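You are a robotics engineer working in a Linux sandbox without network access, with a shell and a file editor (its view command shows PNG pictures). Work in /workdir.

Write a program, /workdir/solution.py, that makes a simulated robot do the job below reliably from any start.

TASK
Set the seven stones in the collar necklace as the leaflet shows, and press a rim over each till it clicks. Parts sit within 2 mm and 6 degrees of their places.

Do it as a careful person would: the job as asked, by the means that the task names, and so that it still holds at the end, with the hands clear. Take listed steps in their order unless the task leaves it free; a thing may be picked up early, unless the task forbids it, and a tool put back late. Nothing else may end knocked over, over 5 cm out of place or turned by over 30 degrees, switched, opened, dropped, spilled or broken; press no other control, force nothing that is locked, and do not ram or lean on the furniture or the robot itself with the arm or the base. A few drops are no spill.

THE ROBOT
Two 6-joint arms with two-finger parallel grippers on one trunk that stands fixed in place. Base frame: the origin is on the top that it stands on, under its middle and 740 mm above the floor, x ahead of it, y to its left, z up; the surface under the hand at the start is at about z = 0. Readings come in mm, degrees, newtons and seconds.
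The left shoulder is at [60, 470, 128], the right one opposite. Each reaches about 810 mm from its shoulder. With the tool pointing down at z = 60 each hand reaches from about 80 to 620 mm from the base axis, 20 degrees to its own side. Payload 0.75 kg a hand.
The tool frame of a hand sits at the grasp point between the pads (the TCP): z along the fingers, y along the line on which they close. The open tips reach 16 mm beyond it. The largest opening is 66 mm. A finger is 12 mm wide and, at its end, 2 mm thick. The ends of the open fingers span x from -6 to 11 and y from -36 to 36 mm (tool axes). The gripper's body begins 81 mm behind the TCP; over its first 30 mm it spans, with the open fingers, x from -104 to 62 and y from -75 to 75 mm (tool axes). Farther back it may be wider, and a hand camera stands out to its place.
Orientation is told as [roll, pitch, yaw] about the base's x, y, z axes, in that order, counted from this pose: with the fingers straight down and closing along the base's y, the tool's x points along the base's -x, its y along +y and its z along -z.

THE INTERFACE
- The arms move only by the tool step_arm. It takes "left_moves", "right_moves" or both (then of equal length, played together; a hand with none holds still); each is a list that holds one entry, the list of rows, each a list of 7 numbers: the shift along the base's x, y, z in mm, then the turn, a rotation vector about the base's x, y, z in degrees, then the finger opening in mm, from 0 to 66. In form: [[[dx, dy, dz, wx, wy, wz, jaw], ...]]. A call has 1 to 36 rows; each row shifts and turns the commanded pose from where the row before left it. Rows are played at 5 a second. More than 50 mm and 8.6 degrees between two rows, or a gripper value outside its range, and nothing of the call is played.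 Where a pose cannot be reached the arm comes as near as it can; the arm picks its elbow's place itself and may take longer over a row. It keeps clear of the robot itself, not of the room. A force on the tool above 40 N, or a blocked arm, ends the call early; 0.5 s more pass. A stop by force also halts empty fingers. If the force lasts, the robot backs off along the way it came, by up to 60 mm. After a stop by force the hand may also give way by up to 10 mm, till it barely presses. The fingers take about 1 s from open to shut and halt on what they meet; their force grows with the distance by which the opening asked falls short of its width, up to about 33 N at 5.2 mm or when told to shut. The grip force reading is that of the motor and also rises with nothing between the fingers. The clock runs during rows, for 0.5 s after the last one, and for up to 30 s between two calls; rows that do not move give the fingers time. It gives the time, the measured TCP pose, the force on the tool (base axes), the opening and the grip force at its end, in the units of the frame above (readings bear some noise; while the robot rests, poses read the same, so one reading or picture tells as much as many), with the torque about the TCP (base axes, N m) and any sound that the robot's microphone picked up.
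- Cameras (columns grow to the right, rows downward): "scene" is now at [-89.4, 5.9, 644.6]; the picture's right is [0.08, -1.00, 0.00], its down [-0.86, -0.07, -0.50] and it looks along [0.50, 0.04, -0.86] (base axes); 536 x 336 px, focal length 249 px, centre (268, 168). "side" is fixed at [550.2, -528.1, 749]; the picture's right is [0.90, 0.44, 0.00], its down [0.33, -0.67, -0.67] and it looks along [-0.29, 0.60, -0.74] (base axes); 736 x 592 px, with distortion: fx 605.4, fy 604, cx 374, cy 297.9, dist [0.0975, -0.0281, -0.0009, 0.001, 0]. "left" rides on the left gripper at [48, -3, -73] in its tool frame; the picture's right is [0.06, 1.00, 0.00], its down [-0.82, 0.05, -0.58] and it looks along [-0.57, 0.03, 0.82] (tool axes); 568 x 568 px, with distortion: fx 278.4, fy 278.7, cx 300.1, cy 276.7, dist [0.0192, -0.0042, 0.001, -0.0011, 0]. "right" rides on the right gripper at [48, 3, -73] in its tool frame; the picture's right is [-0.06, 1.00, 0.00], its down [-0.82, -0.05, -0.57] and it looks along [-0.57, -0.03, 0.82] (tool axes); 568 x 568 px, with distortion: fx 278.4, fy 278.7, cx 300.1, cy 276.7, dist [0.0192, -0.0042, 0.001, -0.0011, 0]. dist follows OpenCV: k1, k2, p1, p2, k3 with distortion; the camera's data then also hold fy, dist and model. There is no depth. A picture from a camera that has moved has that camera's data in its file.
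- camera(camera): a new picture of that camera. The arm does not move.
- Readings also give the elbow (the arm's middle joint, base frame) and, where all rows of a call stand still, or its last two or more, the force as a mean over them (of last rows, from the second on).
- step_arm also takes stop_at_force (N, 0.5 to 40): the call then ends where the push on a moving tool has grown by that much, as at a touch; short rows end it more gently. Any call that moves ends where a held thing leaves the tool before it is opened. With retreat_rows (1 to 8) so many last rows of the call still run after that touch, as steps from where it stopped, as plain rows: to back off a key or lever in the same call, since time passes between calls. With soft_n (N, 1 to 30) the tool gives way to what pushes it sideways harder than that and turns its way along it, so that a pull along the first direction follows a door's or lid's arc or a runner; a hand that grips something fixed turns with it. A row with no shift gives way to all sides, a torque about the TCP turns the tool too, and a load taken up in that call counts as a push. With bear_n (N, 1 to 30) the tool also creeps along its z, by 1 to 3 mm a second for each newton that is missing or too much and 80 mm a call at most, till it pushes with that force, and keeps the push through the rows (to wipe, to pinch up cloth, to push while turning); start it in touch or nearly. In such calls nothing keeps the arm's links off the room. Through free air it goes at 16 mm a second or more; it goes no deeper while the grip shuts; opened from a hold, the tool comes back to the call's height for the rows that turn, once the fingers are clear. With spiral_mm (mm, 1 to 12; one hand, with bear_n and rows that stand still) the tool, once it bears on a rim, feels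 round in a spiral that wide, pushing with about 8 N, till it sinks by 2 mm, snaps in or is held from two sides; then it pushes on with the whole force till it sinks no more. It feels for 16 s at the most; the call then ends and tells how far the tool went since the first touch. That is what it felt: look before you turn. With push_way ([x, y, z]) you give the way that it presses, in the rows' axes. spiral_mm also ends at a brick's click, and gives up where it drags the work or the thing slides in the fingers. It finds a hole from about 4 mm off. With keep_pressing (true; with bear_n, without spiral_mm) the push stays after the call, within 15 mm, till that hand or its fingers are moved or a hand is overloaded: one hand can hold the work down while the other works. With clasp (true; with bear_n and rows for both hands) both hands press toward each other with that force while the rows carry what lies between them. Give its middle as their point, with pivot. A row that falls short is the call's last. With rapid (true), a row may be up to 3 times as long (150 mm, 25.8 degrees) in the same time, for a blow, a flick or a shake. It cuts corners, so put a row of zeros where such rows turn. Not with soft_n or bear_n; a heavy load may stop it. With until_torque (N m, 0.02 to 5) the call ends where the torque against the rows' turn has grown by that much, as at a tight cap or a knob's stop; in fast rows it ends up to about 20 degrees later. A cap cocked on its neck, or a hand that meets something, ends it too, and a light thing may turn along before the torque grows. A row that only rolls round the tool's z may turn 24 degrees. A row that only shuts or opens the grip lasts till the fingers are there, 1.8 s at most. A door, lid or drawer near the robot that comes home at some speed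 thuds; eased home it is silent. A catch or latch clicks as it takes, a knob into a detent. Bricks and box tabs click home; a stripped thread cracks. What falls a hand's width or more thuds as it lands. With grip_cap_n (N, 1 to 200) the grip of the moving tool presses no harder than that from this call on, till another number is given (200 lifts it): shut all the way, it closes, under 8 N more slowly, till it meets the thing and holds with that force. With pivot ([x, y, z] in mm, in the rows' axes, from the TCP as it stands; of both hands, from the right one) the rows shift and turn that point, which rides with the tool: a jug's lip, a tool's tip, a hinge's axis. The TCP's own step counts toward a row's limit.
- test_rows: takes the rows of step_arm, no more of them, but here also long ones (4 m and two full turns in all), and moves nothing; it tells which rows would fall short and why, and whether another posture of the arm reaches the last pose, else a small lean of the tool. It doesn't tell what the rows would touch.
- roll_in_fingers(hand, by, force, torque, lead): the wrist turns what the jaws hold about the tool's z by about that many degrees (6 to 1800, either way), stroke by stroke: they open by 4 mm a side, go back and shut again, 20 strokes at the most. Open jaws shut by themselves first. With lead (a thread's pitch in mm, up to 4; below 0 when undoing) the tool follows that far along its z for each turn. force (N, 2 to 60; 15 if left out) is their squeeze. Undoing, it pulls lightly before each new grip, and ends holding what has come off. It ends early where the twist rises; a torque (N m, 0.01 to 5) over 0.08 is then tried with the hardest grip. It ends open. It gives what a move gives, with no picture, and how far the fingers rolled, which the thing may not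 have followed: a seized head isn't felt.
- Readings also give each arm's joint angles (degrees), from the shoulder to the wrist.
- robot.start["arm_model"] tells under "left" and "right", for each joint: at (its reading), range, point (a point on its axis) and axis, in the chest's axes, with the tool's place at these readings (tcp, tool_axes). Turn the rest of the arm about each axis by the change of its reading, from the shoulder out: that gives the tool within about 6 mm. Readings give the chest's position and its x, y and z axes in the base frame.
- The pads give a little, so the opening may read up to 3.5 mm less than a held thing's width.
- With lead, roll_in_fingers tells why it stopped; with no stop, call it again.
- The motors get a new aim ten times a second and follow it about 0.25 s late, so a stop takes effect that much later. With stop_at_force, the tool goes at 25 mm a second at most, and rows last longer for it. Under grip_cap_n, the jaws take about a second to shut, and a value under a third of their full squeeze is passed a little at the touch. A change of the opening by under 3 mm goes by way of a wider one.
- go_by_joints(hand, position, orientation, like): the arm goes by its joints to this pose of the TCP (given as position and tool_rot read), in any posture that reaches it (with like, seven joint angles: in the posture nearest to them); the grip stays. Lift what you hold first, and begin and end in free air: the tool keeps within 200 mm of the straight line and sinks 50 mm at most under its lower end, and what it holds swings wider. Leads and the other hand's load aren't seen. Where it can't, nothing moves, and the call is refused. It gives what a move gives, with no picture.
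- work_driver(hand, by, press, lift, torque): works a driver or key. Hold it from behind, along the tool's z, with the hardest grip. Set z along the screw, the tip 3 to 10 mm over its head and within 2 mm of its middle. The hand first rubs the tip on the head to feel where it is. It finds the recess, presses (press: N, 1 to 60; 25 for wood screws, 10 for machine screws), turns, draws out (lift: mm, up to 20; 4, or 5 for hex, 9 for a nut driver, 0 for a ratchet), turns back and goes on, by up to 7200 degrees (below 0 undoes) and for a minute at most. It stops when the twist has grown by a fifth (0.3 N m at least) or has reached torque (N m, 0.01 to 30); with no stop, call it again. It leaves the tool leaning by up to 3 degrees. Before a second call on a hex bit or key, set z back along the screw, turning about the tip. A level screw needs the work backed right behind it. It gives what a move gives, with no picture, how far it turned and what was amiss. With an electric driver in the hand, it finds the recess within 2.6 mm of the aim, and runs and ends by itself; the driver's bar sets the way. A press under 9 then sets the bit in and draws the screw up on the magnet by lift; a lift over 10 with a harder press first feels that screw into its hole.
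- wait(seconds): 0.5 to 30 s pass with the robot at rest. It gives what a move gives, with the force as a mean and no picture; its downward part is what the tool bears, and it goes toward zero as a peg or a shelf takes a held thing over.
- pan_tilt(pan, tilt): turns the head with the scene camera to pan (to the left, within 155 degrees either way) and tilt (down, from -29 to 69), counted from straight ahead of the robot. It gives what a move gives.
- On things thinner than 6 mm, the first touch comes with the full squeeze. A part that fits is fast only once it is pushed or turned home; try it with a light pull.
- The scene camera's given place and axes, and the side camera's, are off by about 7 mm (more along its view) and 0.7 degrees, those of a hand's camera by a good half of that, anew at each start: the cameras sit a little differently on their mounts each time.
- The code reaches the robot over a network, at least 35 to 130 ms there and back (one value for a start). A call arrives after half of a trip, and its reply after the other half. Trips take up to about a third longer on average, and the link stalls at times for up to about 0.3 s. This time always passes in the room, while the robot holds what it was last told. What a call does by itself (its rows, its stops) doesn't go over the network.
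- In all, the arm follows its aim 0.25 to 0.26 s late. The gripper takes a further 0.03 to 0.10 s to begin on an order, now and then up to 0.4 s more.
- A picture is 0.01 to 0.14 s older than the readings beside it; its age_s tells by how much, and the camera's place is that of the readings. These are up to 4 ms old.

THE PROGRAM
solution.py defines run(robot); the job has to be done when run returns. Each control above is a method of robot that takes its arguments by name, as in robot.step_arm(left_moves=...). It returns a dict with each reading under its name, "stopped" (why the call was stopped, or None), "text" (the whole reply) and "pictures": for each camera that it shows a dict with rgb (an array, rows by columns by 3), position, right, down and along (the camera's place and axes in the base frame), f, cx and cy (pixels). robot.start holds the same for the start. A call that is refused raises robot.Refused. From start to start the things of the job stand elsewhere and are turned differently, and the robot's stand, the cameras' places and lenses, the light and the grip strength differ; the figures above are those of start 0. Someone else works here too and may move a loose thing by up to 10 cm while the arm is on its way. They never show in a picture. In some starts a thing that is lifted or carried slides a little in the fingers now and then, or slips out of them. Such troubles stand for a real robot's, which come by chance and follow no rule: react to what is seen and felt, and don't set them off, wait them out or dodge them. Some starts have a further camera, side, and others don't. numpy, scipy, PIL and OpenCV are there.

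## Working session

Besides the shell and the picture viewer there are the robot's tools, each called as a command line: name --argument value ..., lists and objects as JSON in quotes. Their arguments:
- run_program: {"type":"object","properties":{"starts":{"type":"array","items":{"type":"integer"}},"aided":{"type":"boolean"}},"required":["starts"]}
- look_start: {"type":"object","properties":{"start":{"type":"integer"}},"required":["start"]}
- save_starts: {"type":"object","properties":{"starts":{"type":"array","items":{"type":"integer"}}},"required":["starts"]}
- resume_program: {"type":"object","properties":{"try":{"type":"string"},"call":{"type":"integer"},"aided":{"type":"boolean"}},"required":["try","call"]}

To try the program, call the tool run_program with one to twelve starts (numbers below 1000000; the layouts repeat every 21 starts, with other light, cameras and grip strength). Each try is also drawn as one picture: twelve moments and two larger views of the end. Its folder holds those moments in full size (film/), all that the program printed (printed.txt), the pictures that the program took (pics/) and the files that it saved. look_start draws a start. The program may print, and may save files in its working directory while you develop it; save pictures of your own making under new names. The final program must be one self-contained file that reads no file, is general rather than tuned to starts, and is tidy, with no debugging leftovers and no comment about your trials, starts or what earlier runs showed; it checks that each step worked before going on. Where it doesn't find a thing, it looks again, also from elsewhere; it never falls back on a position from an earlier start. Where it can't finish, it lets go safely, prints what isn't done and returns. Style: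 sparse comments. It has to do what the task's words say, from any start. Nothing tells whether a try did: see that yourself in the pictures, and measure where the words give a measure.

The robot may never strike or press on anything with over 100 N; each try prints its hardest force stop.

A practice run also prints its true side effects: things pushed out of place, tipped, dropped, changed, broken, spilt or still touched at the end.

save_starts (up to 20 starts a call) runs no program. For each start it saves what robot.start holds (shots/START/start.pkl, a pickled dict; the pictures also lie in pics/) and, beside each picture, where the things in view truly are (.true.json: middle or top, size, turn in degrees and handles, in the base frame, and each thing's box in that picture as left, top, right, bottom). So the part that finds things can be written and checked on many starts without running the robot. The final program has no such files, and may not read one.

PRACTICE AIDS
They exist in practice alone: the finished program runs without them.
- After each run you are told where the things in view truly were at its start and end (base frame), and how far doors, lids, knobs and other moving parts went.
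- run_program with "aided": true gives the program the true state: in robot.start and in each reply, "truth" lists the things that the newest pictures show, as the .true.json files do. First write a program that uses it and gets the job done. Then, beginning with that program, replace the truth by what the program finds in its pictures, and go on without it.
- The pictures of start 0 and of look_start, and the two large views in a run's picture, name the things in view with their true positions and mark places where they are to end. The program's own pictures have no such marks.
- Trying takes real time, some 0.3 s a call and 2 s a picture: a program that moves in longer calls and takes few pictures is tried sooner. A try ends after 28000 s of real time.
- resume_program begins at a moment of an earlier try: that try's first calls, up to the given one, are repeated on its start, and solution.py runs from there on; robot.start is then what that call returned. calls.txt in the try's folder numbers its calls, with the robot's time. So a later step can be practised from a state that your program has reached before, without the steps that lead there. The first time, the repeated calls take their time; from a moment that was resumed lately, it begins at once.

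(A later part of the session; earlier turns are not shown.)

```bash
cd /workdir; ls; wc -l src/*.py; cat mk.sh; cat src/a_geo.py src/b_edge.py
```

```text
P.json
P.pkl
__pycache__
a1.py
a2.py
a3.py
a4.py
a5.py
a6.py
a7.py
ba.py
ba2.py
collar.pkl
dev.py
e2.py
e3.py
e4.py
f1.py
f2.py
f3.py
fingers.pkl
inhand.pkl
kin.py
lessons.pkl
lib.py
mk.sh
mont.py
pics
plot.py
runs
seqs.pkl
shots
solution.py
src
src_v1
src_v2
start0
starts.pkl
t1.py
t10.py
t11.py
t12.py
t13.py
t2.py
t20.py
t21.py
t22.py
t23.py
t24.py
t25.py
t26.py
t27.py
t28.py
t29.py
t3.py
t30.py
t31.py
t32.py
t33.py
t4.py
t40.py
t41.py
t42.py
t43.py
t44.py
t45.py
t46.py
t47.py
t48.py
t49.py
t5.py
t50.pkl
t50.py
t51.py
t52.py
t53.py
t54.py
t55.py
t56.pkl
t56.py
t57.py
t6.py
t7.py
t8.py
t9.py
tab.py
x1.py
x2.py
x3.py
  152 src/a_geo.py
  235 src/b_edge.py
  218 src/c_bench.py
  372 src/d_hand.py
  265 src/e_job.py
  104 src/z_dev.py
 1346 total
#!/bin/bash
cd /workdir; cat src/[a-z]_*.py $1 > solution.py; python -m py_compile solution.py
"""Sets the seven stones of the collar necklace and presses a rim over each.

Every hand picture is matched to a model of the work board. That tells where the
fingertips truly are, and the soft arms are steered by it. Lengths are in mm, in
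the work frame: base axes turned with the board, origin on the table under the block.
"""
import copy
import re
from collections import Counter

import cv2
import numpy as np
from scipy.linalg import block_diag
from scipy.ndimage import gaussian_filter1d
from scipy.spatial.transform import Rotation

DEG = np.pi / 180
UP = np.array([0., 0., 1.])
DOWN = np.diag([-1., 1., -1.])

# Boxes: x from, x to, y from, y to, top.
BOARD = (-105, 185, -300, 300, 8)
MAT = (-101, 181, -296, 296, 8)
BLOCK = (-95, 95, -107.5, 107.5, 32.5)
RAILS = [(x - 6.25, x + 6.25, *ys, 16.2) for x in (-35, 55) for ys in ((120.3, 291.7), (-291.7, -120.3))]
LEAFLET_FOOT = 205

COLLAR_MIDDLE = np.array([12., 0.])
CUP_ANGLES = np.array([66.5, 46.5, 25, 0, -25, -46.5, -66.5]) * DEG
CUPS = COLLAR_MIDDLE + 86 * np.c_[-np.cos(CUP_ANGLES), np.sin(CUP_ANGLES)]
PLATE, RIM_SEAT, CUP_FLOOR, CUP_WALL = 36.9, 37.3, 37.8, 40.36
RIM_LIP = 4.1

STONES = ['lapis', 'moonstone', 'carnelian', 'turquoise', 'carnelian', 'moonstone', 'lapis']
RIMS = ['small rim', 'small rim', 'medium rim', 'large rim', 'medium rim', 'small rim', 'small rim']
LEAFLET_ORDER = [(i, kinds[i]) for kinds in (STONES, RIMS) for i in (3, 2, 4, 1, 5, 0, 6)]
RADIUS = {'turquoise': 15, 'carnelian': 12.5, 'moonstone': 10, 'lapis': 10,
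          'large rim': 18, 'medium rim': 15.5, 'small rim': 13}
HEIGHT = {'turquoise': 12, 'carnelian': 12, 'moonstone': 11, 'lapis': 11,
          'large rim': 8, 'medium rim': 8, 'small rim': 8}

CARRY = 66
REACH = 555
LEVEL = 3 * DEG
LOOKOUTS = [(-70, 200, 0), (-70, 60, 0), (40, 160, -150), (-70, 270, -160), (60, 330, -80), (-10, 300, 50)]
STIFFNESS = np.array([460, 233, 460, 500, 500, 500]) * 1e3


def turn(v):
    return cv2.Rodrigues(np.asarray(v, float))[0]


def turn_of(R):
    return Rotation.from_matrix(R).as_rotvec()


def norm(v):
    return np.linalg.norm(v, axis=-1)


def soft(x):
    return 1 / (1 + np.exp(-np.clip(x, -30, 30)))


def is_rim(kind):
    return kind in RIMS


def inside(box, p, margin=0):
    x, y = p[..., 0], p[..., 1]
    return (x > box[0] - margin) & (x < box[1] + margin) & (y > box[2] - margin) & (y < box[3] + margin)


def ground(p):
    """Height of the surface under the places p."""
    z = np.zeros(np.shape(p)[:-1])
    for box in (BOARD, *RAILS, BLOCK):
        z = np.where(inside(box, p), box[4], z)
    return z


def profile(kind):
    """Radius and height along the side of a part."""
    r, h = RADIUS[kind], HEIGHT[kind]
    if is_rim(kind):
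        return np.array([[r - .4, 0], [r - .8, h - 1.5], [r - .9, h]])
    a = np.linspace(0, np.pi / 2, 10)
    return np.r_[[[r - .5, 0]], np.c_[(r + .1) * np.cos(a) ** 2, 4 + (h - 5) * np.sin(a)]]


class View:
    """A picture with its camera."""

    def __init__(self, picture):
        self.rgb = picture['rgb'].astype(np.float32)
        self.f = np.array([picture['f'], picture.get('fy', picture['f'])])
        self.centre = np.array([picture['cx'], picture['cy']])
        self.dist = np.array(picture.get('dist', np.zeros(5)), float)
        self.p = np.array(picture['position'], float)
        self.R = Rotation.from_matrix(np.c_[picture['right'], picture['down'], picture['along']]).as_matrix()
        self.free = np.ones(self.rgb.shape[:2], np.uint8)

    def placed(self, p, R):
        view = copy.copy(self)
        view.p, view.R = p, R
        return view

    def distort(self, u):
        x, y = u[..., 0], u[..., 1]
        k1, k2, p1, p2, k3 = self.dist
        r = np.minimum(x * x + y * y, 3)
        g = 1 + r * (k1 + r * (k2 + r * k3))
        return np.stack([x * g + 2 * p1 * x * y + p2 * (r + 2 * x * x),
                         y * g + 2 * p2 * x * y + p1 * (r + 2 * y * y)], -1)

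    def project(self, X):
        X = (X - self.p) @ self.R
        u = np.clip(X[..., :2] / np.maximum(X[..., 2:], 1e-3), -8, 8)
        return self.distort(u) * self.f + self.centre

    def on_plane(self, uv, z):
        u = goal = (uv - self.centre) / self.f
        for _ in range(6):
            u = u + goal - self.distort(u)
        ray = np.concatenate([u, np.ones_like(u[..., :1])], -1) @ self.R.T
        return self.p + ray * ((z - self.p[2]) / ray[..., 2])[..., None]

    def sees(self, uv, border=5):
        rows, columns = self.free.shape
        u, v = np.round(uv[..., 0]).astype(int), np.round(uv[..., 1]).astype(int)
        within = (u >= border) & (u < columns - border) & (v >= border) & (v < rows - border)
        return within & (self.free[np.clip(v, 0, rows - 1), np.clip(u, 0, columns - 1)] > 0)

    def without(self, solids):
        """The same view with the pixels of these convex point sets ruled out."""
        view = copy.copy(self)
        view.free = self.free.copy()
        for X in solids:
            if ((X - self.p) @ self.R[:, 2]).min() > 5:
                hull = cv2.convexHull(np.round(self.project(X)).astype(np.int32))
                cv2.fillConvexPoly(view.free, hull, 0)
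                cv2.polylines(view.free, [hull], True, 0, 5)
        return view


def sample(image, uv):
    flat = uv.reshape(-1, 2).astype(np.float32)
    grid = np.pad(flat, ((0, -len(flat) % 256), (0, 0))).reshape(-1, 256, 2)
    values = cv2.remap(image, grid, None, cv2.INTER_LINEAR, borderMode=cv2.BORDER_REPLICATE)
    return values.reshape(-1, *image.shape[2:])[:len(flat)].reshape(uv.shape[:-1] + image.shape[2:])


# An edge set is (points, tangents, outward directions, looks).

def join(edge_sets):
    return tuple(np.concatenate(column) for column in zip(*edge_sets))


def subset(edges, keep):
    return tuple(column[keep] for column in edges)


def line_edges(a, b, outward, count, look):
    a, b = np.array(a, float), np.array(b, float)
    along = (np.arange(count)[:, None] + .5) / count
    return (a + along * (b - a), np.tile((b - a) / norm(b - a), (count, 1)),
            np.tile(outward, (count, 1)), np.full(count, look))


def box_edges(box, eye, rounding=0., sign=1):
    """Where a box meets the green mat, seen from the eye."""
    sets = []
    for axis in (0, 1):
        lo, hi = box[2 - 2 * axis] + 2 + rounding, box[3 - 2 * axis] - 2 - rounding
        for side, level in zip((-1, 1), box[2 * axis:2 * axis + 2]):
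            ahead = side * (eye[axis] - level)
            z = MAT[4] if ahead > 0 else box[4]
            slant = np.arctan2(abs(ahead), eye[2] - z)
            a, outward = np.zeros(3), np.zeros(3)
            a[axis] = level - side * rounding * (1 - np.cos(slant))
            a[2] = z + np.sign(ahead) * rounding * (1 - np.sin(slant))
            b = a.copy()
            a[1 - axis], b[1 - axis], outward[axis] = lo, hi, side * sign
            sets.append(line_edges(a, b, outward, max(3, int((hi - lo) / 4.5)), 'mat'))
    return join(sets)


def compass(count):
    a = np.arange(count) * 2 * np.pi / count
    return np.c_[np.cos(a), np.sin(a), 0 * a]


def round_edges(side, eye, look, count, hole=False):
    """The outline of a round thing with this side profile about the z axis, or of a hole in it."""
    out = compass(count)
    to_eye = eye - out * side[0, 0] - UP * side[:, 1].mean()
    extent = side[:, 0] - ((out * to_eye).sum(1) / to_eye[:, 2])[:, None] * side[:, 1]
    corner = side[extent.argmin(1) if hole else extent.argmax(1)]
    return out * corner[:, :1] + UP * corner[:, 1:], np.cross(UP, out), -out if hole else out, np.full(count, look)


def finger_edges(opening):
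    """The outline of both fingertips, in tool axes from the middle between them."""
    sets = []
    for side in (1, -1):
        for a, b, outward, count in (((-12.9, 2.1, -22), (-5.3, 0, -1), (-1, -1, 0), 14),
                                     ((-4.2, -.1, 0), (4.2, -.1, 0), (0, -1, 0), 8),
                                     ((5.3, 2.82, -2), (9.3, 11.45, -22), (1, 0, 0), 14)):
            a, b = ((np.add(p, (0, opening / 2, 0))) * (1, side, 1) for p in (a, b))
            sets.append(line_edges(a, b, np.multiply(outward, (1, side, 1)), count, 'finger'))
    return join(sets)


def finger_solids(opening):
    corners = np.array([(-4.9, -.1, 0), (4.9, -.1, 0), (4.9, 2, 0), (-28, 6.5, -64), (-28, 30, -64),
                        (17, 6.5, -60), (18, 28, -60)]) + (0, opening / 2, 0)
    return [corners, corners * (1, -1, 1)]


def gripper_points(opening):
    """Points on the open fingers and at the lower corners of the gripper's body."""
    fingers = [(x, side * (opening / 2 + y), -h) for h in (0, 3, 7, 12, 18, 26, 36) for side in (1, -1)
               for x in (-5 - .36 * h, 0, 5 + .2 * h) for y in (0, 2 + .43 * h)]
    return np.array(fingers + [(x, y, -95) for x in (-104, 62) for y in (-75, 75)] + [(70, 0, -65)])


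def chroma(c):
    """Red and blue against green, as logarithms."""
    c = np.log(c + 6)
    return c[..., 0] - c[..., 1], c[..., 2] - c[..., 1]


def glare(c):
    return soft((c.min(-1) - 180) / 10)


def likeness(kind, c):
    red, blue = chroma(c)
    if kind == 'carnelian':
        return soft((red - .62) / .08)
    if kind == 'lapis':
        return soft((blue - .3) / .08) * soft((.05 - red) / .05)
    if kind == 'turquoise':
        return soft((-red - .5) / .06) * soft((blue + .2) / .04)
    if kind == 'moonstone':
        return soft((.135 - abs(red)) / .03) * soft((blue + .2) / .035) * soft((c.min(-1) - 78) / 12)
    return np.maximum(soft((-blue - .47) / .04), glare(c))


def tint(kind, c):
    """A measure of colour that is higher on this kind of stone than on what lies round it."""
    red, blue = chroma(c)
    return {'carnelian': red, 'lapis': blue, 'turquoise': blue / 2 - red,
            'moonstone': blue / 2 + np.log(c[..., 2] + 6) / 2}[kind]


def edge_likeness(look, deep, a, b):
    """How well the colours deep inside, just inside (a) and outside (b) suit an edge with this look."""
    (red_a, blue_a), (red_b, blue_b) = chroma(a), chroma(b)
    if look == 'mat':
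        return soft((-red_b - .06) / .03) * soft((red_a - .08) / .03)
    if look == 'gold':
        return np.maximum(soft((blue_b - blue_a - .12) / .05), glare(a) * soft(((a - b).sum(-1) - 60) / 15))
    if look == 'floor':
        return soft((red_b - red_a - .024) / .016) * soft((-blue_b - .5) / .1 + 4 * glare(a))
    if look == 'finger':
        return soft((b.max(-1) - a.max(-1) - 15) / 5) * soft((110 - a.max(-1)) / 10)
    inner = np.maximum(tint(look, deep), tint(look, a))
    return soft((inner - tint(look, b) - .15) / .05) * soft((.75 - likeness(look, b)) / .1)


def edge_candidates(view, uv, normal, looks, span):
    """The best few edges along each normal: their offsets in pixels and their merit."""
    t = np.arange(-span - 4, span + 4.01, .5)
    across = np.c_[-normal[:, 1], normal[:, 0]][:, None]
    at = uv[:, None] + normal[:, None] * t[:, None]
    colours = sum(sample(view.rgb, at + s * across) for s in (-1.2, 0, 1.2)) / 3
    step = 2 * norm(gaussian_filter1d(colours, 1.4, axis=1, order=1))[:, 8:-8]
    colours = gaussian_filter1d(colours, 1., axis=1)
    deep, a, b = colours[:, :-16], colours[:, 4:-12], colours[:, 12:-4]
    contrast = step / (norm(a + b) / 2 + 25)
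    peak = np.zeros(step.shape, bool)
    peak[:, 1:-1] = (step[:, 1:-1] > step[:, :-2]) & (step[:, 1:-1] >= step[:, 2:])
    peak &= (contrast > .015) & view.sees(at[:, 8:-8], 2)
    merit = np.zeros(step.shape)
    for look in set(looks):
        these = peak & (looks == look)[:, None]
        merit[these] = edge_likeness(look, deep[these], a[these], b[these])
    merit *= contrast / (contrast + .03)
    shift = np.zeros(step.shape)
    bend = np.maximum(2 * step[:, 1:-1] - step[:, 2:] - step[:, :-2], 1e-6)
    shift[:, 1:-1] = np.clip(.25 * (step[:, 2:] - step[:, :-2]) / bend, -.5, .5)
    best = np.argsort(-merit, axis=1)[:, :4]
    return np.take_along_axis(t[8:-8] + shift, best, 1), np.take_along_axis(merit, best, 1)


class Match:
    """Fits edges to a picture. Each unknown moves the points along one of the modes (points, 3, unknowns)."""

    def __init__(self, view, edges, spread, modes=np.eye(3)):
        self.modes = np.broadcast_to(modes, (len(edges[0]), 3, len(spread)))
        self.shift = np.zeros(len(spread))
        self.knowledge = np.zeros_like(spread)
        self.weights = np.zeros(0)
        self.hits = self.share = 0
        prior = np.linalg.inv(spread)
        for stage in range(3):
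            uv, normal, J, looks = self.linearise(view, edges)
            if len(uv) < 8:
                self.hits = self.share = 0
                return
            blur = np.sqrt(np.percentile(((J @ spread) * J).sum(1), 80))
            span = (int(np.clip(3 * blur + 3, 4, 60)), int(np.clip(blur, 4, 12)), 3)[stage]
            self.offsets, self.merit = edge_candidates(view, uv, normal, looks, span)
            self.offsets += (J @ self.shift)[:, None]
            if stage == 0:
                tries = np.random.default_rng(0).normal(size=(800, len(spread))) @ np.linalg.cholesky(spread).T
                tries[0] = 0
                width = max(1.2, blur * (.3 if len(spread) > 3 else .15))
                tries = tries[np.argsort(-self.score(tries, J, prior, width))[:4]]
                widths = np.geomspace(width, max(1., blur / 12), 10)
            else:
                tries = [self.shift]
                widths = np.r_[np.geomspace(span / 3, .7, 6), .7, .7]
            tries = np.array([self.settle(d, J, prior, widths) for d in tries])
            self.shift = tries[self.score(tries, J, prior, widths[-1]).argmax()]
        self.uv, self.looks = uv, looks
        self.knowledge = J.T @ (J * self.weights[:, None])
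        self.hits = int((self.weights > .4).sum())
        self.share = self.hits / len(uv)

    def linearise(self, view, edges):
        X = edges[0] + self.modes @ self.shift
        uv = view.project(X)
        X, uv, modes, tangent, outward, looks = subset((X, uv, self.modes, *edges[1:]), view.sees(uv))
        slopes = np.stack([view.project(X + e * .01) - uv for e in np.eye(3)], -1) * 100
        along = np.einsum('nij,nj->ni', slopes, tangent)
        normal = np.c_[along[:, 1], -along[:, 0]] / (norm(along)[:, None] + 1e-9)
        J = np.einsum('ni,nij->nj', normal, slopes)
        sign = np.sign((J * outward).sum(1))[:, None]
        return uv, normal * sign, np.einsum('ni,nik->nk', J * sign, modes), looks

    def nearness(self, expected, width):
        return self.merit * np.exp(-.5 * ((self.offsets - expected[..., None]) / width) ** 2)

    def score(self, tries, J, prior, width):
        fit = np.log1p(5 * self.nearness(tries @ J.T, width).sum(-1)).sum(-1)
        return fit - .5 * ((tries @ prior) * tries).sum(1)

    def settle(self, d, J, prior, widths):
        for width in widths:
            w = self.nearness(J @ d, width)
            w /= w.sum(1, keepdims=True) + .15
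            self.weights = w.sum(1)
            d = np.linalg.solve(J.T @ (J * self.weights[:, None]) + prior * 2 * width ** 2,
                                J.T @ (w * self.offsets).sum(1))
        return d


def turning_modes(X, centre, axes):
    return np.stack([np.cross(axis, X - centre) for axis in axes], -1)


def locate_board(view):
    """Place and yaw of the board in the base frame, from its green mat; with the share of it that was seen."""
    cell = 4.
    xs, ys = np.arange(-100, 800, cell), np.arange(-650, 650, cell)
    uv = view.project(np.stack([*np.meshgrid(xs, ys, indexing='ij'), np.full((len(xs), len(ys)), MAT[4])], -1))
    colours = sample(view.rgb, uv)
    red, blue = chroma(colours)
    green = soft((-red - .06) / .04) * soft((-blue + .02) / .04)
    evidence = ((1.3 * green - .3 * soft((colours.max(-1) - 80) / 10) * (1 - green)) * view.sees(uv, 1))
    span = np.arange(-360, 360.1, cell)
    grid = np.stack(np.meshgrid(span, span, indexing='ij'), -1)
    padded = np.pad(evidence, len(span) // 2).astype(np.float32)
    best = (-np.inf, None, None)
    for yaw in np.arange(-30, 30.1, 1.5) * DEG:
        p = grid @ turn(UP * yaw)[:2, :2]
        pattern = np.where(inside(MAT, p), 1., np.where(inside(MAT, p, 40), -1., 0.))
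        pattern[inside(BLOCK, p)] = -1
        scores = cv2.matchTemplate(padded, pattern.astype(np.float32), cv2.TM_CCORR) / (pattern > 0).sum()
        i, j = np.unravel_index(scores.argmax(), scores.shape)
        if scores[i, j] > best[0]:
            best = (scores[i, j], np.array([xs[i], ys[j], 0.]), yaw)
    return best
```

```bash
cd /workdir; cat src/c_bench.py
```

```text
class Part:
    """A stone or a rim, given by the middle of its foot and its axes."""

    def __init__(self, kind, foot, axes=np.eye(3)):
        self.kind, self.foot, self.axes = kind, np.array(foot, float), axes
        self.radius = RADIUS[kind]
        self.tilt = np.arccos(min(1, axes[2, 2]))
        self.trust = 1.

    def placed(self, X):
        return X @ self.axes.T + self.foot

    def solid(self):
        side = profile(self.kind)
        return self.placed((compass(16)[:, None] * side[:, :1] + UP * side[:, 1:]).reshape(-1, 3))

    def edges(self, eye):
        eye, h = (eye - self.foot) @ self.axes, HEIGHT[self.kind]
        if is_rim(self.kind):
            side = profile(self.kind)
            outline = round_edges(side, eye, 'gold', 48)
            edges = join([subset(outline, outline[0][:, 2] < h / 2), round_edges(side[1:], eye, 'gold', 48),
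                          round_edges(np.array([[self.radius - RIM_LIP, h]]), eye, 'gold', 48, True)])
        else:
            edges = round_edges(profile(self.kind), eye, self.kind, 64)
        return self.placed(edges[0]), edges[1] @ self.axes.T, edges[2] @ self.axes.T, edges[3]

    def colour_fit(self, view):
        """How well the picture's colours on its top suit its kind."""
        r, h = self.radius, HEIGHT[self.kind]
        rings = [(r - 2.5, h)] if is_rim(self.kind) else [(r * .25, h - 1.5), (r * .55, h - 3)]
        uv = view.project(self.placed(np.concatenate([compass(24) * radius + UP * z for radius, z in rings])))
        uv = uv[view.sees(uv)]
        return likeness(self.kind, sample(view.rgb, uv)).mean() if len(uv) > 10 else 0

    def fitted(self, view, spread):
        """The part shifted level to where the picture shows it, and the share of its outline that was seen."""
        match = Match(view, self.edges(view.p), np.eye(2) * spread ** 2, np.eye(3)[:, :2])
        return Part(self.kind, self.foot + (*match.shift, 0), self.axes), match.share * (match.hits >= 14)


class Bench:
    """What is known of the board: where the block has slid to, what the cups hold, and the loose parts."""

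    def __init__(self):
        self.block = np.zeros(3)
        self.block_spread = np.zeros((3, 3))
        self.filled = [0] * len(CUPS)
        self.loose, self.misses, self.robot_feet = [], [], []
        self.let_go_at = np.zeros(3)
        self.touch_block()

    def to_do(self):
        return [(i, kind) for i, kind in LEAFLET_ORDER if self.filled[i] <= is_rim(kind)]

    def known(self, kind):
        return [part for part in self.loose if part.kind == kind]

    def missed(self, part):
        """How often a grasp has failed at this part's place."""
        return sum(norm((part.foot - place)[:2]) < 8 for place in self.misses)

    def lacks(self, kind):
        trusted = [part for part in self.known(kind) if self.missed(part) < 2]
        return len(trusted) < sum(wanted == kind for _, wanted in self.to_do())

    def touch_block(self, by=1):
        self.block_spread = self.block_spread + np.diag([by, by, by * .5 * DEG]) ** 2

    def block_pose(self):
        return np.r_[self.block[:2], 0], turn(UP * self.block[2])

    def seat(self, i, kind):
        p, R = self.block_pose()
        return R @ np.r_[CUPS[i], RIM_SEAT if is_rim(kind) else CUP_FLOOR] + p

    def height(self, places):
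        """Height of what lies under these places."""
        p, R = self.block_pose()
        xy = places[..., :2]
        on_block = (xy - p[:2]) @ R[:2, :2]
        z = np.clip(4 * (xy[..., 0] - LEAFLET_FOOT), 0, 250)
        for box in (BOARD, *RAILS):
            z = np.where(inside(box, xy), box[4], z)
        z = np.where(inside(BLOCK, on_block), BLOCK[4], z)
        z = np.where((abs(norm(on_block - COLLAR_MIDDLE) - 86) < 7) & (on_block[..., 0] < 0), PLATE, z)
        for cup, stone, filled in zip(CUPS, STONES, self.filled):
            out = norm(on_block - cup) - RADIUS[stone]
            z = np.where(out < 2.7, RIM_SEAT + 8 if filled == 2 else PLATE, z)
            z = np.where(out < 1.2, np.maximum(z, CUP_WALL), z)
            z = np.where(out < .4, CUP_FLOOR + (np.clip(4 - out, 0, 11) if filled else 0), z)
        for part in self.loose:
            z = np.where(norm(xy - part.foot[:2]) < part.radius, part.foot[2] + HEIGHT[part.kind], z)
        return z

    def resting(self, kind, place):
        """The part as it would lie at this place: flat, or leaning on an edge."""
        radii = np.linspace(.98 if is_rim(kind) else .05, 1, 10) * (RADIUS[kind] - 1.8)
        under = (compass(40)[:, None] * radii[:, None]).reshape(-1, 3)
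        slopes = (np.linspace(0, .7, 29)[:, None, None] * compass(16)).reshape(-1, 3)
        lifts = (self.height(under + place) - slopes @ under.T).max(1)
        best = np.argmin(lifts + .5 * norm(slopes))
        slope = norm(slopes[best])
        lean = np.cross(slopes[best], UP) * np.arctan(slope) / (slope + 1e-9)
        return Part(kind, [*place[:2], lifts[best]], turn(lean))

    def room(self, tips, R, opening):
        """How far (up to 5 mm) the gripper could shift sideways from this pose without touching anything."""
        margins = np.arange(6)
        probes = (gripper_points(opening) @ R.T + tips)[:, None, None] + margins[:, None, None] * compass(8)
        touched = (self.height(probes) > probes[..., 2] - .3).any((0, 2))
        return margins[touched].min(initial=6) - 1

    def collar_edges(self, eye):
        sets = [box_edges(BLOCK, eye, 3.5)]
        for cup, stone, rim, filled in zip(CUPS, STONES, RIMS, self.filled):
            r, foot = RADIUS[stone], np.r_[cup, 0]
            side = [[r + 2.72, PLATE], [r + 1.14, CUP_WALL]]
            if filled == 2:
                side = np.r_[side, profile(rim) + (0, RIM_SEAT)]
            flange = round_edges(np.array(side), eye - foot, 'gold', 40)
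            radial = np.r_[cup - COLLAR_MIDDLE, 0] / 86
            rounds = [subset(flange, abs(flange[2] @ radial) > 10.2 / (r + 3))]
            if filled == 0:
                wall = np.array([[r + .27, CUP_FLOOR], [r + .4, CUP_WALL - .3]])
                X, tangent, inward, looks = round_edges(wall, eye - foot, 'floor', 40, True)
                rounds.append((X, tangent, -inward, looks))
            sets += [(X + foot, *rest) for X, *rest in rounds]
        return join(sets)

    def landmarks(self, eye):
        """The edges of board and block, and how they move with the camera (6 modes) and the block (3)."""
        on_mat = join([box_edges(MAT, eye, sign=-1)] + [box_edges(rail, eye) for rail in RAILS])
        X = on_mat[0]
        hidden = np.zeros(len(X), bool)
        for z in (19, 25, BLOCK[4]):
            hidden |= inside(BLOCK, X + (eye - X) * ((z - X[:, 2]) / (eye[2] - X[:, 2]))[:, None], 1)
        p, R = self.block_pose()
        X, tangent, outward, looks = self.collar_edges((eye - p) @ R)
        edges = join([(X @ R.T + p, tangent @ R.T, outward @ R.T, looks), subset(on_mat, ~hidden)])
        modes = np.zeros((len(edges[0]), 3, 9))
        modes[:, :, :3] = np.eye(3)
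        modes[:, :, 3:6] = turning_modes(edges[0], eye, np.eye(3))
        modes[:len(X), :2, 6:8] = np.eye(2)
        modes[:len(X), :, 8:] = turning_modes(edges[0][:len(X)], p, [UP])
        return edges, modes

    def measure(self, view, kind, place, spread):
        """Fits a part of this kind that lies near the place. Gives it with the quality of the fit."""
        for doubt in (spread, 1.):
            part, share = self.resting(kind, place).fitted(view, doubt)
            place = part.foot
        return part, share * min(1, 2 * part.colour_fit(view))

    def shows_stone(self, view, i, tolerance):
        stone = Part(STONES[i], self.seat(i, STONES[i]))
        seen, share = stone.fitted(view, 1.)
        return share > .35 and seen.colour_fit(view) > .1 and norm(seen.foot - stone.foot) < tolerance

    def spots(self, view):
        """Places whose colours look like some kind of part."""
        cell = 2.
        xs, ys = np.arange(-300, LEAFLET_FOOT - 5, cell), view.p[1] + np.arange(-360, 360, cell)
        grid = np.stack([*np.meshgrid(xs, ys, indexing='ij'), np.zeros((len(xs), len(ys)))], -1)
        radii = norm(np.stack(np.mgrid[-15:16, -15:16], -1)) * cell
        clear = np.all([norm(grid - foot) > 115 for foot in self.robot_feet], 0)
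        likes = {kind: (likeness(kind, view.rgb) * view.free).astype(np.float32) for kind in RADIUS}
        for level in (0, MAT[4], RAILS[0][4], BLOCK[4]):
            points = grid + UP * (level + 6)
            uv = view.project(points)
            usable = view.sees(uv) & (norm(points - view.p) < 1.9 * (view.p[2] - level))
            near_level = cv2.dilate(np.uint8(ground(grid) == level), np.ones((5, 5))) > 0
            for kind, r in RADIUS.items():
                body = (radii < r - .5) & (radii > (r - 4.5 if is_rim(kind) else -1))
                around = (abs(radii - r - 6) < 2.5) | (radii < (r - 7 if is_rim(kind) else 0))
                kernel = np.float32(body / body.sum() - around / around.sum())
                score = cv2.filter2D(sample(likes[kind], uv) * usable, -1, kernel)
                peaks = (score > .25) & (score == cv2.dilate(score, np.ones((9, 9)))) & near_level & clear
                for i, j in np.argwhere(peaks):
                    yield kind, grid[i, j]

    def near_cup(self, place):
        return any(norm((self.seat(i, kind) - place)[:2]) < 20 for i, kind in enumerate(STONES))

    def note(self, part):
        if all(norm((part.foot - other.foot)[:2]) > part.radius + other.radius - 5 for other in self.loose):
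            self.loose.append(part)

    def survey(self, view):
        """Notes the loose parts that the picture shows, away from the cups, whose glints pass for parts."""
        parts, self.loose = self.loose, []
        for kind, place in self.spots(view):
            part, quality = self.measure(view, kind, place, 3.)
            if quality > .48 and not self.near_cup(part.foot):
                part.trust = quality * view.sees(view.project(part.solid())).mean() / norm(part.foot - view.p)
                parts.append(part)
        for part in sorted(parts, key=lambda part: -part.trust):
            self.note(part)

    def survey_collar(self, view, kind):
        """Notes the likeliest place of a part that has fallen on the collar."""
        def merit(part, quality):
            return quality - norm((part.foot - self.let_go_at)[:2]) / 40 - self.missed(part) / 2

        cups = [i for i, wanted in self.to_do() if wanted == kind]
        for i in sorted(cups, key=lambda i: norm(self.seat(i, kind) - self.let_go_at)):
            if not is_rim(kind) and self.shows_stone(view, i, 2):
                self.filled[i] = 1
                return
        taken = [self.seat(i, kind) for i, filled in enumerate(self.filled) if filled > is_rim(kind)]
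        places = [self.seat(i, kind) for i in cups] + [place for like, place in self.spots(view) if like == kind]
        fits = [self.measure(view, kind, place, 3.) for place in places]
        fits = [(part, quality) for part, quality in fits if quality > .35 and self.near_cup(part.foot)
                and all(norm((part.foot - seat)[:2]) > 8 for seat in taken)]
        if fits:
            self.note(max(fits, key=lambda fit: merit(*fit))[0])
```

```bash
cd /workdir; cat src/d_hand.py
```

```text
class Trouble(Exception):
    """A step did not work."""


class Chain:
    """An arm's kinematics as its motors tell them, in the base frame."""
    JOINTS = [0, 1, 3, 4, 5, 6]

    def __init__(self, start, name):
        model = start['arm_model'][name]
        chest, axes = np.array(start['chest position']), np.array(start['chest axes'])
        self.rest = np.array(model['at'])[self.JOINTS] * DEG
        self.points = np.array(model['point'])[self.JOINTS] @ axes + chest
        self.axes = np.array(model['axis'])[self.JOINTS] @ axes
        self.axes /= norm(self.axes)[:, None]
        self.tcp = np.array(model['tcp']) @ axes + chest
        self.tool = Rotation.from_matrix((np.array(model['tool_axes']) @ axes).T).as_matrix()

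    def pose(self, q):
        """Position, orientation and Jacobian of the tool."""
        R, t, axes, points = np.eye(3), np.zeros(3), np.zeros((6, 3)), np.zeros((6, 3))
        for i, (axis, point, angle) in enumerate(zip(self.axes, self.points, q - self.rest)):
            axes[i], points[i] = R @ axis, R @ point + t
            step = turn(axis * angle)
            t, R = R @ (point - step @ point) + t, R @ step
        p = R @ self.tcp + t
        return p, R @ self.tool, np.r_[np.cross(axes, p - points).T, axes.T]


def solve(pose, p, R, q):
    """Joint angles near q at which the function pose gives p and R, or None."""
    for _ in range(40):
        now_p, now_R, J = pose(q)
        step = np.linalg.lstsq(J, np.r_[p - now_p, turn_of(R @ now_R.T)], rcond=None)[0]
        q = q + step * min(1, .25 / (abs(step).max() + 1e-12))
        if abs(step).max() < 2e-5:
            return q
    return None


def upright(yaw):
    return turn(UP * yaw) @ DOWN


class Friction:
    """Learns by how much each motor's aim has to lead its joint."""
    # Unknowns: dead bands, sag of the joints, sag of the shoulder by reach, offset of the commanded pose.
    BANDS = np.array([.11, 1.12, .37, .08, .17, .09]) * DEG
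    TYPICAL = np.r_[BANDS, np.array([0, -1.57, -.27, 0, -.06, 0, 1.31, -2.45]) * DEG, 0, 0, -8, 0, 0, 0]
    DOUBT = np.r_[.07 * BANDS + .02 * DEG, np.array([.06, .25, .12, .04, .1, .08, .2, .35]) * DEG,
                  2, 2, 4, DEG, DEG, .2 * DEG]
    SCATTER = np.array([.03, .1, .04, .09, .09, .11]) * DEG
    COMMAND, COMMAND_SHIFT = slice(14, 20), slice(14, 17)

    def __init__(self, chain, q):
        self.chain = chain
        self.values, self.spread = self.TYPICAL.copy(), np.diag(self.DOUBT ** 2)
        self.update(self.terms(q, 0), -self.lead(q), np.diag(self.BANDS / 2 + .1 * DEG) ** 2)

    def terms(self, q, way):
        _, R, J = self.chain.pose(q)
        sag, inverse = np.zeros((6, 2)), np.linalg.inv(J)
        sag[1] = J[2, 1:3] / 300
        return np.c_[np.eye(6) * way, np.eye(6), sag, inverse[:, :3], inverse[:, 3:] @ R]

    def lead(self, q, way=0):
        return self.terms(q, way) @ self.values

    def update(self, terms, misses, noise):
        link = self.spread @ terms.T
        surprise = misses @ np.linalg.solve(terms @ link + noise, misses)
        gain = link @ np.linalg.inv((terms @ link + noise) * max(1, surprise / 20))
        self.values += gain @ misses
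        self.spread -= gain @ link.T

    def learn(self, start, goal, way, q):
        self.spread[self.COMMAND_SHIFT, self.COMMAND_SHIFT] += np.eye(3) * .15 ** 2
        moved = (abs(way) > .9) | (abs(q - start) > .08 * DEG)
        terms = self.terms(goal, way)[moved]
        jitter = .55 * terms[:, self.COMMAND_SHIFT]
        self.update(terms, (goal - q)[moved], np.diag(self.SCATTER[moved] ** 2) + jitter @ jitter.T)

    def command_reset(self):
        self.values[self.COMMAND] = self.spread[self.COMMAND] = self.spread[:, self.COMMAND] = 0
        self.spread[6:12, 6:12] += np.diag(self.DOUBT[6:12] ** 2)
        self.spread[self.COMMAND, self.COMMAND] = np.diag(self.DOUBT[self.COMMAND] / 3) ** 2


class Hand:
    """One arm. It learns from its camera where its fingertips truly are."""
    TIPS = np.array([4.2, 0, 14.3])
    # Unknowns: joint offsets, sag, local joint errors, tip shift and turn, board shift and turn.
    LOCAL = slice(12, 18)
    DOUBT = np.r_[np.full(6, 1.5 * DEG), np.full(6, .8 * DEG), np.full(6, .1 * DEG),
                  [4, 4, 4], np.full(3, .5 * DEG), [10, 10, 3], .2 * DEG, .2 * DEG, 1.5 * DEG]

    def __init__(self, robot, name, origin, yaw):
        self.robot, self.name, self.side = robot, name, 1 if name == 'left' else -1
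        self.origin, self.axes = origin, turn(UP * yaw)
        self.chain = Chain(robot.start, name)
        p, R = self.tool_reading(robot.start)
        view = View(robot.start['pictures'][name])
        self.lens, self.lens_axes = R.T @ (view.p - p), R.T @ view.R
        self.lens_from_tips = self.lens - self.TIPS
        self.gain = np.ones(3, np.float32)
        self.q = solve(self.chain.pose, p, R, self.chain.rest)
        self.aim = self.q.copy()
        self.friction = Friction(self.chain, self.q)
        self.lesson = None
        self.opening = self.jaw = robot.start[name + '_opening']
        self.errors = np.zeros(len(self.DOUBT))
        self.spread = np.diag(self.DOUBT ** 2)
        self.reading, self.reading_bias = p, np.zeros(3)
        self.held, self.clicked = None, False

    def tool_reading(self, reply):
        R = Rotation.from_euler('xyz', reply[self.name + '_tool_rot'], degrees=True).as_matrix() @ DOWN
        return np.array(reply[self.name + '_position'], float), R

    def pose(self, q, errors=None):
        """Where the fingertips truly are at these motor angles, with the Jacobian."""
        e = self.errors if errors is None else errors
        lever = self.chain.pose(q)[2][2] / 500
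        p, R, J = self.chain.pose(q + e[:6] + e[6:12] * lever + e[self.LOCAL])
        reach = R @ (self.TIPS + e[18:21])
        to_work = turn(e[27:]) @ self.axes.T
        J = np.r_[to_work @ (J[:3] + np.cross(J[3:].T, reach).T), to_work @ J[3:]]
        return to_work @ (p + reach - self.origin) + e[24:27], to_work @ R @ turn(e[21:24]), J

    @property
    def tips(self):
        return self.pose(self.q)[0]

    @property
    def tool(self):
        return self.pose(self.q)[1]

    @property
    def yaw(self):
        forward, middle = -self.tool[:, 0], -40 * DEG * self.side
        return (np.arctan2(forward[1], forward[0]) - middle + np.pi) % (2 * np.pi) - np.pi + middle

    @property
    def anchored(self):
        """Whether it holds a rim that has clicked home, and so has to stay where it is."""
        return self.held is not None and self.clicked

    def distance(self, place):
        """How far out from the shoulder a place lies."""
        return norm((self.axes @ place + self.origin - self.chain.points[0])[:2])

    def load(self):
        """The held part, where it is now."""
        p, R, _ = self.pose(self.q)
        return Part(self.held.kind, R @ self.held.foot + p, R @ self.held.axes)

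    def hold(self, part):
        p, R, _ = self.pose(self.q)
        self.held, self.clicked = Part(part.kind, R.T @ (part.foot - p), R.T @ part.axes), False
        self.held.foot[1] = 0

    def moved_to(self, q):
        kept = np.exp(-norm(q - self.q) / (12 * DEG))
        self.errors[self.LOCAL] *= kept
        self.spread[self.LOCAL] *= kept
        self.spread[:, self.LOCAL] *= kept
        self.spread[self.LOCAL, self.LOCAL] += np.diag(self.DOUBT[self.LOCAL] ** 2 * (1.1 - kept ** 2))
        self.q = q

    def learn(self):
        if self.lesson:
            self.friction.learn(*self.lesson, self.q)
        self.lesson = None

    def listen(self, reply):
        for sound in re.findall(r'\b(snap|pop)\b', reply['text']):
            self.clicked = sound == 'snap'
        return reply

    def play(self, aims, jaws=None):
        """Sends the motors through these joint aims, one a row."""
        self.learn()
        rows = []
        p, R, _ = self.chain.pose(self.aim)
        for i, aim in enumerate(aims):
            next_p, next_R, _ = self.chain.pose(aim)
            shift, twist = next_p - p, turn_of(next_R @ R.T) / DEG
            pieces = int(max(norm(shift) / 48, norm(twist) / 8.4)) + 1
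            self.jaw = self.jaw if jaws is None else float(np.clip(jaws[i], 0, 66))
            rows += [[*(shift / pieces).tolist(), *(twist / pieces).tolist(), self.jaw]] * pieces
            p, R = next_p, next_R
        self.aim = aims[-1]
        for first in range(0, len(rows), 36):
            reply = self.listen(self.robot.step_arm(**{self.name + '_moves': [rows[first:first + 36]]}))
            self.opening = reply[self.name + '_opening']
            self.reading, R = self.tool_reading(reply)
            self.moved_to(solve(self.chain.pose, self.reading - self.reading_bias, R, self.q))
            stopped = reply['stopped'] or 'commanded pose is now' in reply['text']
            if stopped:
                self.aim = self.q.copy()
                self.friction.command_reset()
            if self.held and (self.opening < 2 * self.held.radius - 5 or 'left the tool' in reply['text']):
                kind, self.held = self.held.kind, self.held if self.clicked else None
                raise Trouble(f'the {kind} slipped out of the fingers')
            if stopped:
                raise Trouble(f'the {self.name} arm was stopped: {reply["stopped"]}')

    def follow(self, path, jaw=None, learn=True):
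        """Leads each joint along the path by its friction, then lets it rest in the middle of its dead band."""
        if self.anchored:
            return
        self.learn()
        start, way, aims = self.q, np.zeros(6), []
        for q, step in zip(path, np.diff([start, *path], axis=0)):
            way = np.clip(way + step / (.02 * DEG), -1, 1)
            aims.append(q + self.friction.lead(q, way))
        aims += [aims[-1]] * 3 + [path[-1] + self.friction.lead(path[-1])]
        self.play(aims, None if jaw is None else [jaw] * len(aims))
        self.lesson = (start, path[-1], way) if learn else None

    def go(self, *legs, jaw=None):
        """Moves upright along straight legs, each given as its end place and yaw."""
        path, q = [], self.q
        p0, yaw0 = self.tips, self.yaw
        lean = turn_of(self.tool @ upright(yaw0).T)
        for p1, yaw1 in legs:
            length = norm(p1 - p0)
            count = int(max(length / 24, abs(yaw1 - yaw0) / (5.2 * DEG), np.sqrt(length) / 1.5)) + 1
            for s in (1 - np.cos(np.arange(1, count + 1) / count * np.pi)) / 2:
                q = solve(self.pose, p0 + s * (p1 - p0), turn(lean * (1 - s)) @ upright(yaw0 + s * (yaw1 - yaw0)), q)
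                if q is None:
                    raise Trouble(f'the {self.name} hand cannot reach {np.round(p1)}')
                path.append(q)
            p0, yaw0, lean = p1, yaw1, np.zeros(3)
        self.follow(path, jaw)

    def travel(self, place, yaw, jaw=None):
        """Goes up, across and down to a place."""
        tips, legs = self.tips, []
        if tips[2] < CARRY - 3:
            legs.append((np.r_[tips[:2], CARRY], self.yaw))
        legs.append((np.r_[place[:2], max(place[2], CARRY)], yaw))
        if place[2] < CARRY:
            legs.append((place, yaw))
        self.go(*legs, jaw=jaw)

    def nudge(self, place, learn=True):
        """A short, exact move by shoulder and wrist alone, which leans the hand a little."""
        p, _, J = self.pose(self.q)
        step = np.zeros(6)
        step[[1, 3, 4]] = np.linalg.solve(J[:3, [1, 3, 4]], place - p)
        step[abs(step) < .03 * DEG] = 0
        count = int(norm(place - p) / 2) + 1
        self.follow([self.q + step * (i + 1) / count for i in range(count)], learn=learn)

    def settle(self, place, across, height, along=UP):
        """Brings the fingertips within these tolerances of a line through a place, and of its height."""
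        for slack in np.linspace(1, 3, 10):
            miss = place - self.tips
            aside, level = miss - along * miss[2], abs(miss[2]) < height * slack
            if self.anchored or level and norm(aside) < across * slack:
                return
            if norm(aside) > 3 or norm(self.tool[:2, 2]) > 1.6 * DEG:
                self.go((place, self.yaw))
            else:
                self.nudge(self.tips + aside if level else place)
        raise Trouble(f'the {self.name} hand does not settle')

    def glide(self):
        """The fingertips' way for each mm of height when the shoulder moves alone."""
        way = self.pose(self.q)[2][:3, 1]
        return way / way[2]

    def lower(self, height):
        """Sets the held part down at this height by the shoulder alone, which keeps to its line."""
        for _ in range(3):
            self.nudge(self.tips + self.glide() * (height - .8 - self.load().foot[2]), learn=False)
            if self.load().foot[2] < height + (4 if is_rim(self.held.kind) else 1.5):
                return

    def press(self, force):
        """Pushes straight down with about this force, then eases off."""
        levers = -self.pose(self.q)[2][2]
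        lead = self.friction.lead(self.q, np.sign(levers) * (abs(levers) > 100))
        aim = self.q + lead + levers * force / STIFFNESS
        self.play([(self.aim + aim) / 2] + [aim] * 3)
        self.play([self.q + self.friction.lead(self.q)] * 2)

    def grip(self, *jaws):
        self.play([self.aim] * len(jaws), jaws)

    def release(self):
        width, self.held = self.opening, None
        self.grip(width - .5, width + 2.5, width + 5.5, width + 8, width + 8)

    def camera_pose(self, errors=None):
        p, R, _ = self.pose(self.q, errors)
        return p + R @ self.lens_from_tips, R @ self.lens_axes

    def picture(self):
        """A new picture, placed where the camera is believed to be, with the fingers ruled out."""
        view = View(self.listen(self.robot.camera(camera=self.name))['pictures'][self.name])
        view.rgb *= self.gain
        R = view.R @ self.lens_axes.T
        p = view.p - R @ self.lens
        self.reading_bias += np.clip(.5 * (self.reading - p - self.reading_bias), -.5, .5)
        self.moved_to(solve(self.chain.pose, p, R, self.q))
        p, R, _ = self.pose(self.q)
        return view.placed(*self.camera_pose()).without(s @ R.T + p for s in finger_solids(self.opening))

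    def locate(self, view, bench):
        """Corrects the believed poses of hand and block by a picture. Tells whether it matched."""
        p, R = self.camera_pose()
        slopes = []
        for change in np.diag(self.DOUBT * 1e-3):
            next_p, next_R = self.camera_pose(self.errors + change)
            slopes.append(np.r_[p - next_p, turn_of(R @ next_R.T)] / change.max())
        link = self.spread @ np.array(slopes)
        spread = np.array(slopes).T @ link
        gain = link @ np.linalg.inv(spread)
        if self.held:
            view = view.without([self.load().solid()])
        errors, block = self.errors.copy(), bench.block
        for width in (2., .1):
            view = view.placed(*self.camera_pose(errors))
            edges, modes = bench.landmarks(view.p)
            doubt = block_diag(spread * width + np.diag(np.repeat([.3, .1 * DEG], 3)) ** 2, bench.block_spread)
            match = Match(view, edges, doubt, modes)
            if match.hits < 25 or match.share < .22:
                bench.block = block
                return False
            errors += gain @ match.shift[:6]
            bench.block = bench.block + match.shift[6:]
            if norm(match.shift[:3]) < 3 and norm(match.shift[3:6]) < DEG:
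                break
        after = np.linalg.inv(np.linalg.inv(block_diag(spread, bench.block_spread)) + match.knowledge / 2)
        self.errors, bench.block_spread = errors, after[6:, 6:]
        self.spread = self.spread - gain @ (spread - after[:6, :6]) @ gain.T
        return True

    def balance_colours(self, view):
        x, y = np.meshgrid(np.linspace(-90, 170, 40), np.linspace(-285, 285, 80))
        p = np.stack([x, y, np.full(x.shape, MAT[4])], -1)
        uv = view.project(p[(ground(p) == MAT[4]) & ~inside(BLOCK, p, 25)])
        red, blue = chroma(sample(view.rgb, uv[view.sees(uv)]))
        if len(red) > 50:
            self.gain *= np.exp([-.26 - np.median(red), 0, -.24 - np.median(blue)]).astype(np.float32)

    def find_fingers(self):
        """Measures where the camera sits on the gripper, from the fingertips at two openings."""
        found = []
        for jaw in (48, 22):
            self.grip(*[jaw] * 5)
            view, fits = self.picture(), []
            view.free[:] = 1
            edges = finger_edges(np.clip(jaw, self.opening - .2, self.opening + .2))
            for depth in (0, -8, 8, -16, 16):
                lens = self.lens_from_tips + depth * self.lens_axes[:, 2]
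                for spread in (4., 1.5, .7):
                    match = Match(view.placed(lens, self.lens_axes), edges, np.eye(3) * spread ** 2)
                    lens = lens - match.shift
                fits.append((match.share, lens))
            share, lens = max(fits, key=lambda fit: fit[0])
            if share < .75:
                return False
            found.append(lens)
        if norm(found[0] - found[1]) > 2:
            return False
        lens = .75 * found[0] + .25 * found[1]
        self.errors[18:21] -= lens - self.lens_from_tips
        self.lens_from_tips = lens
        return True
```

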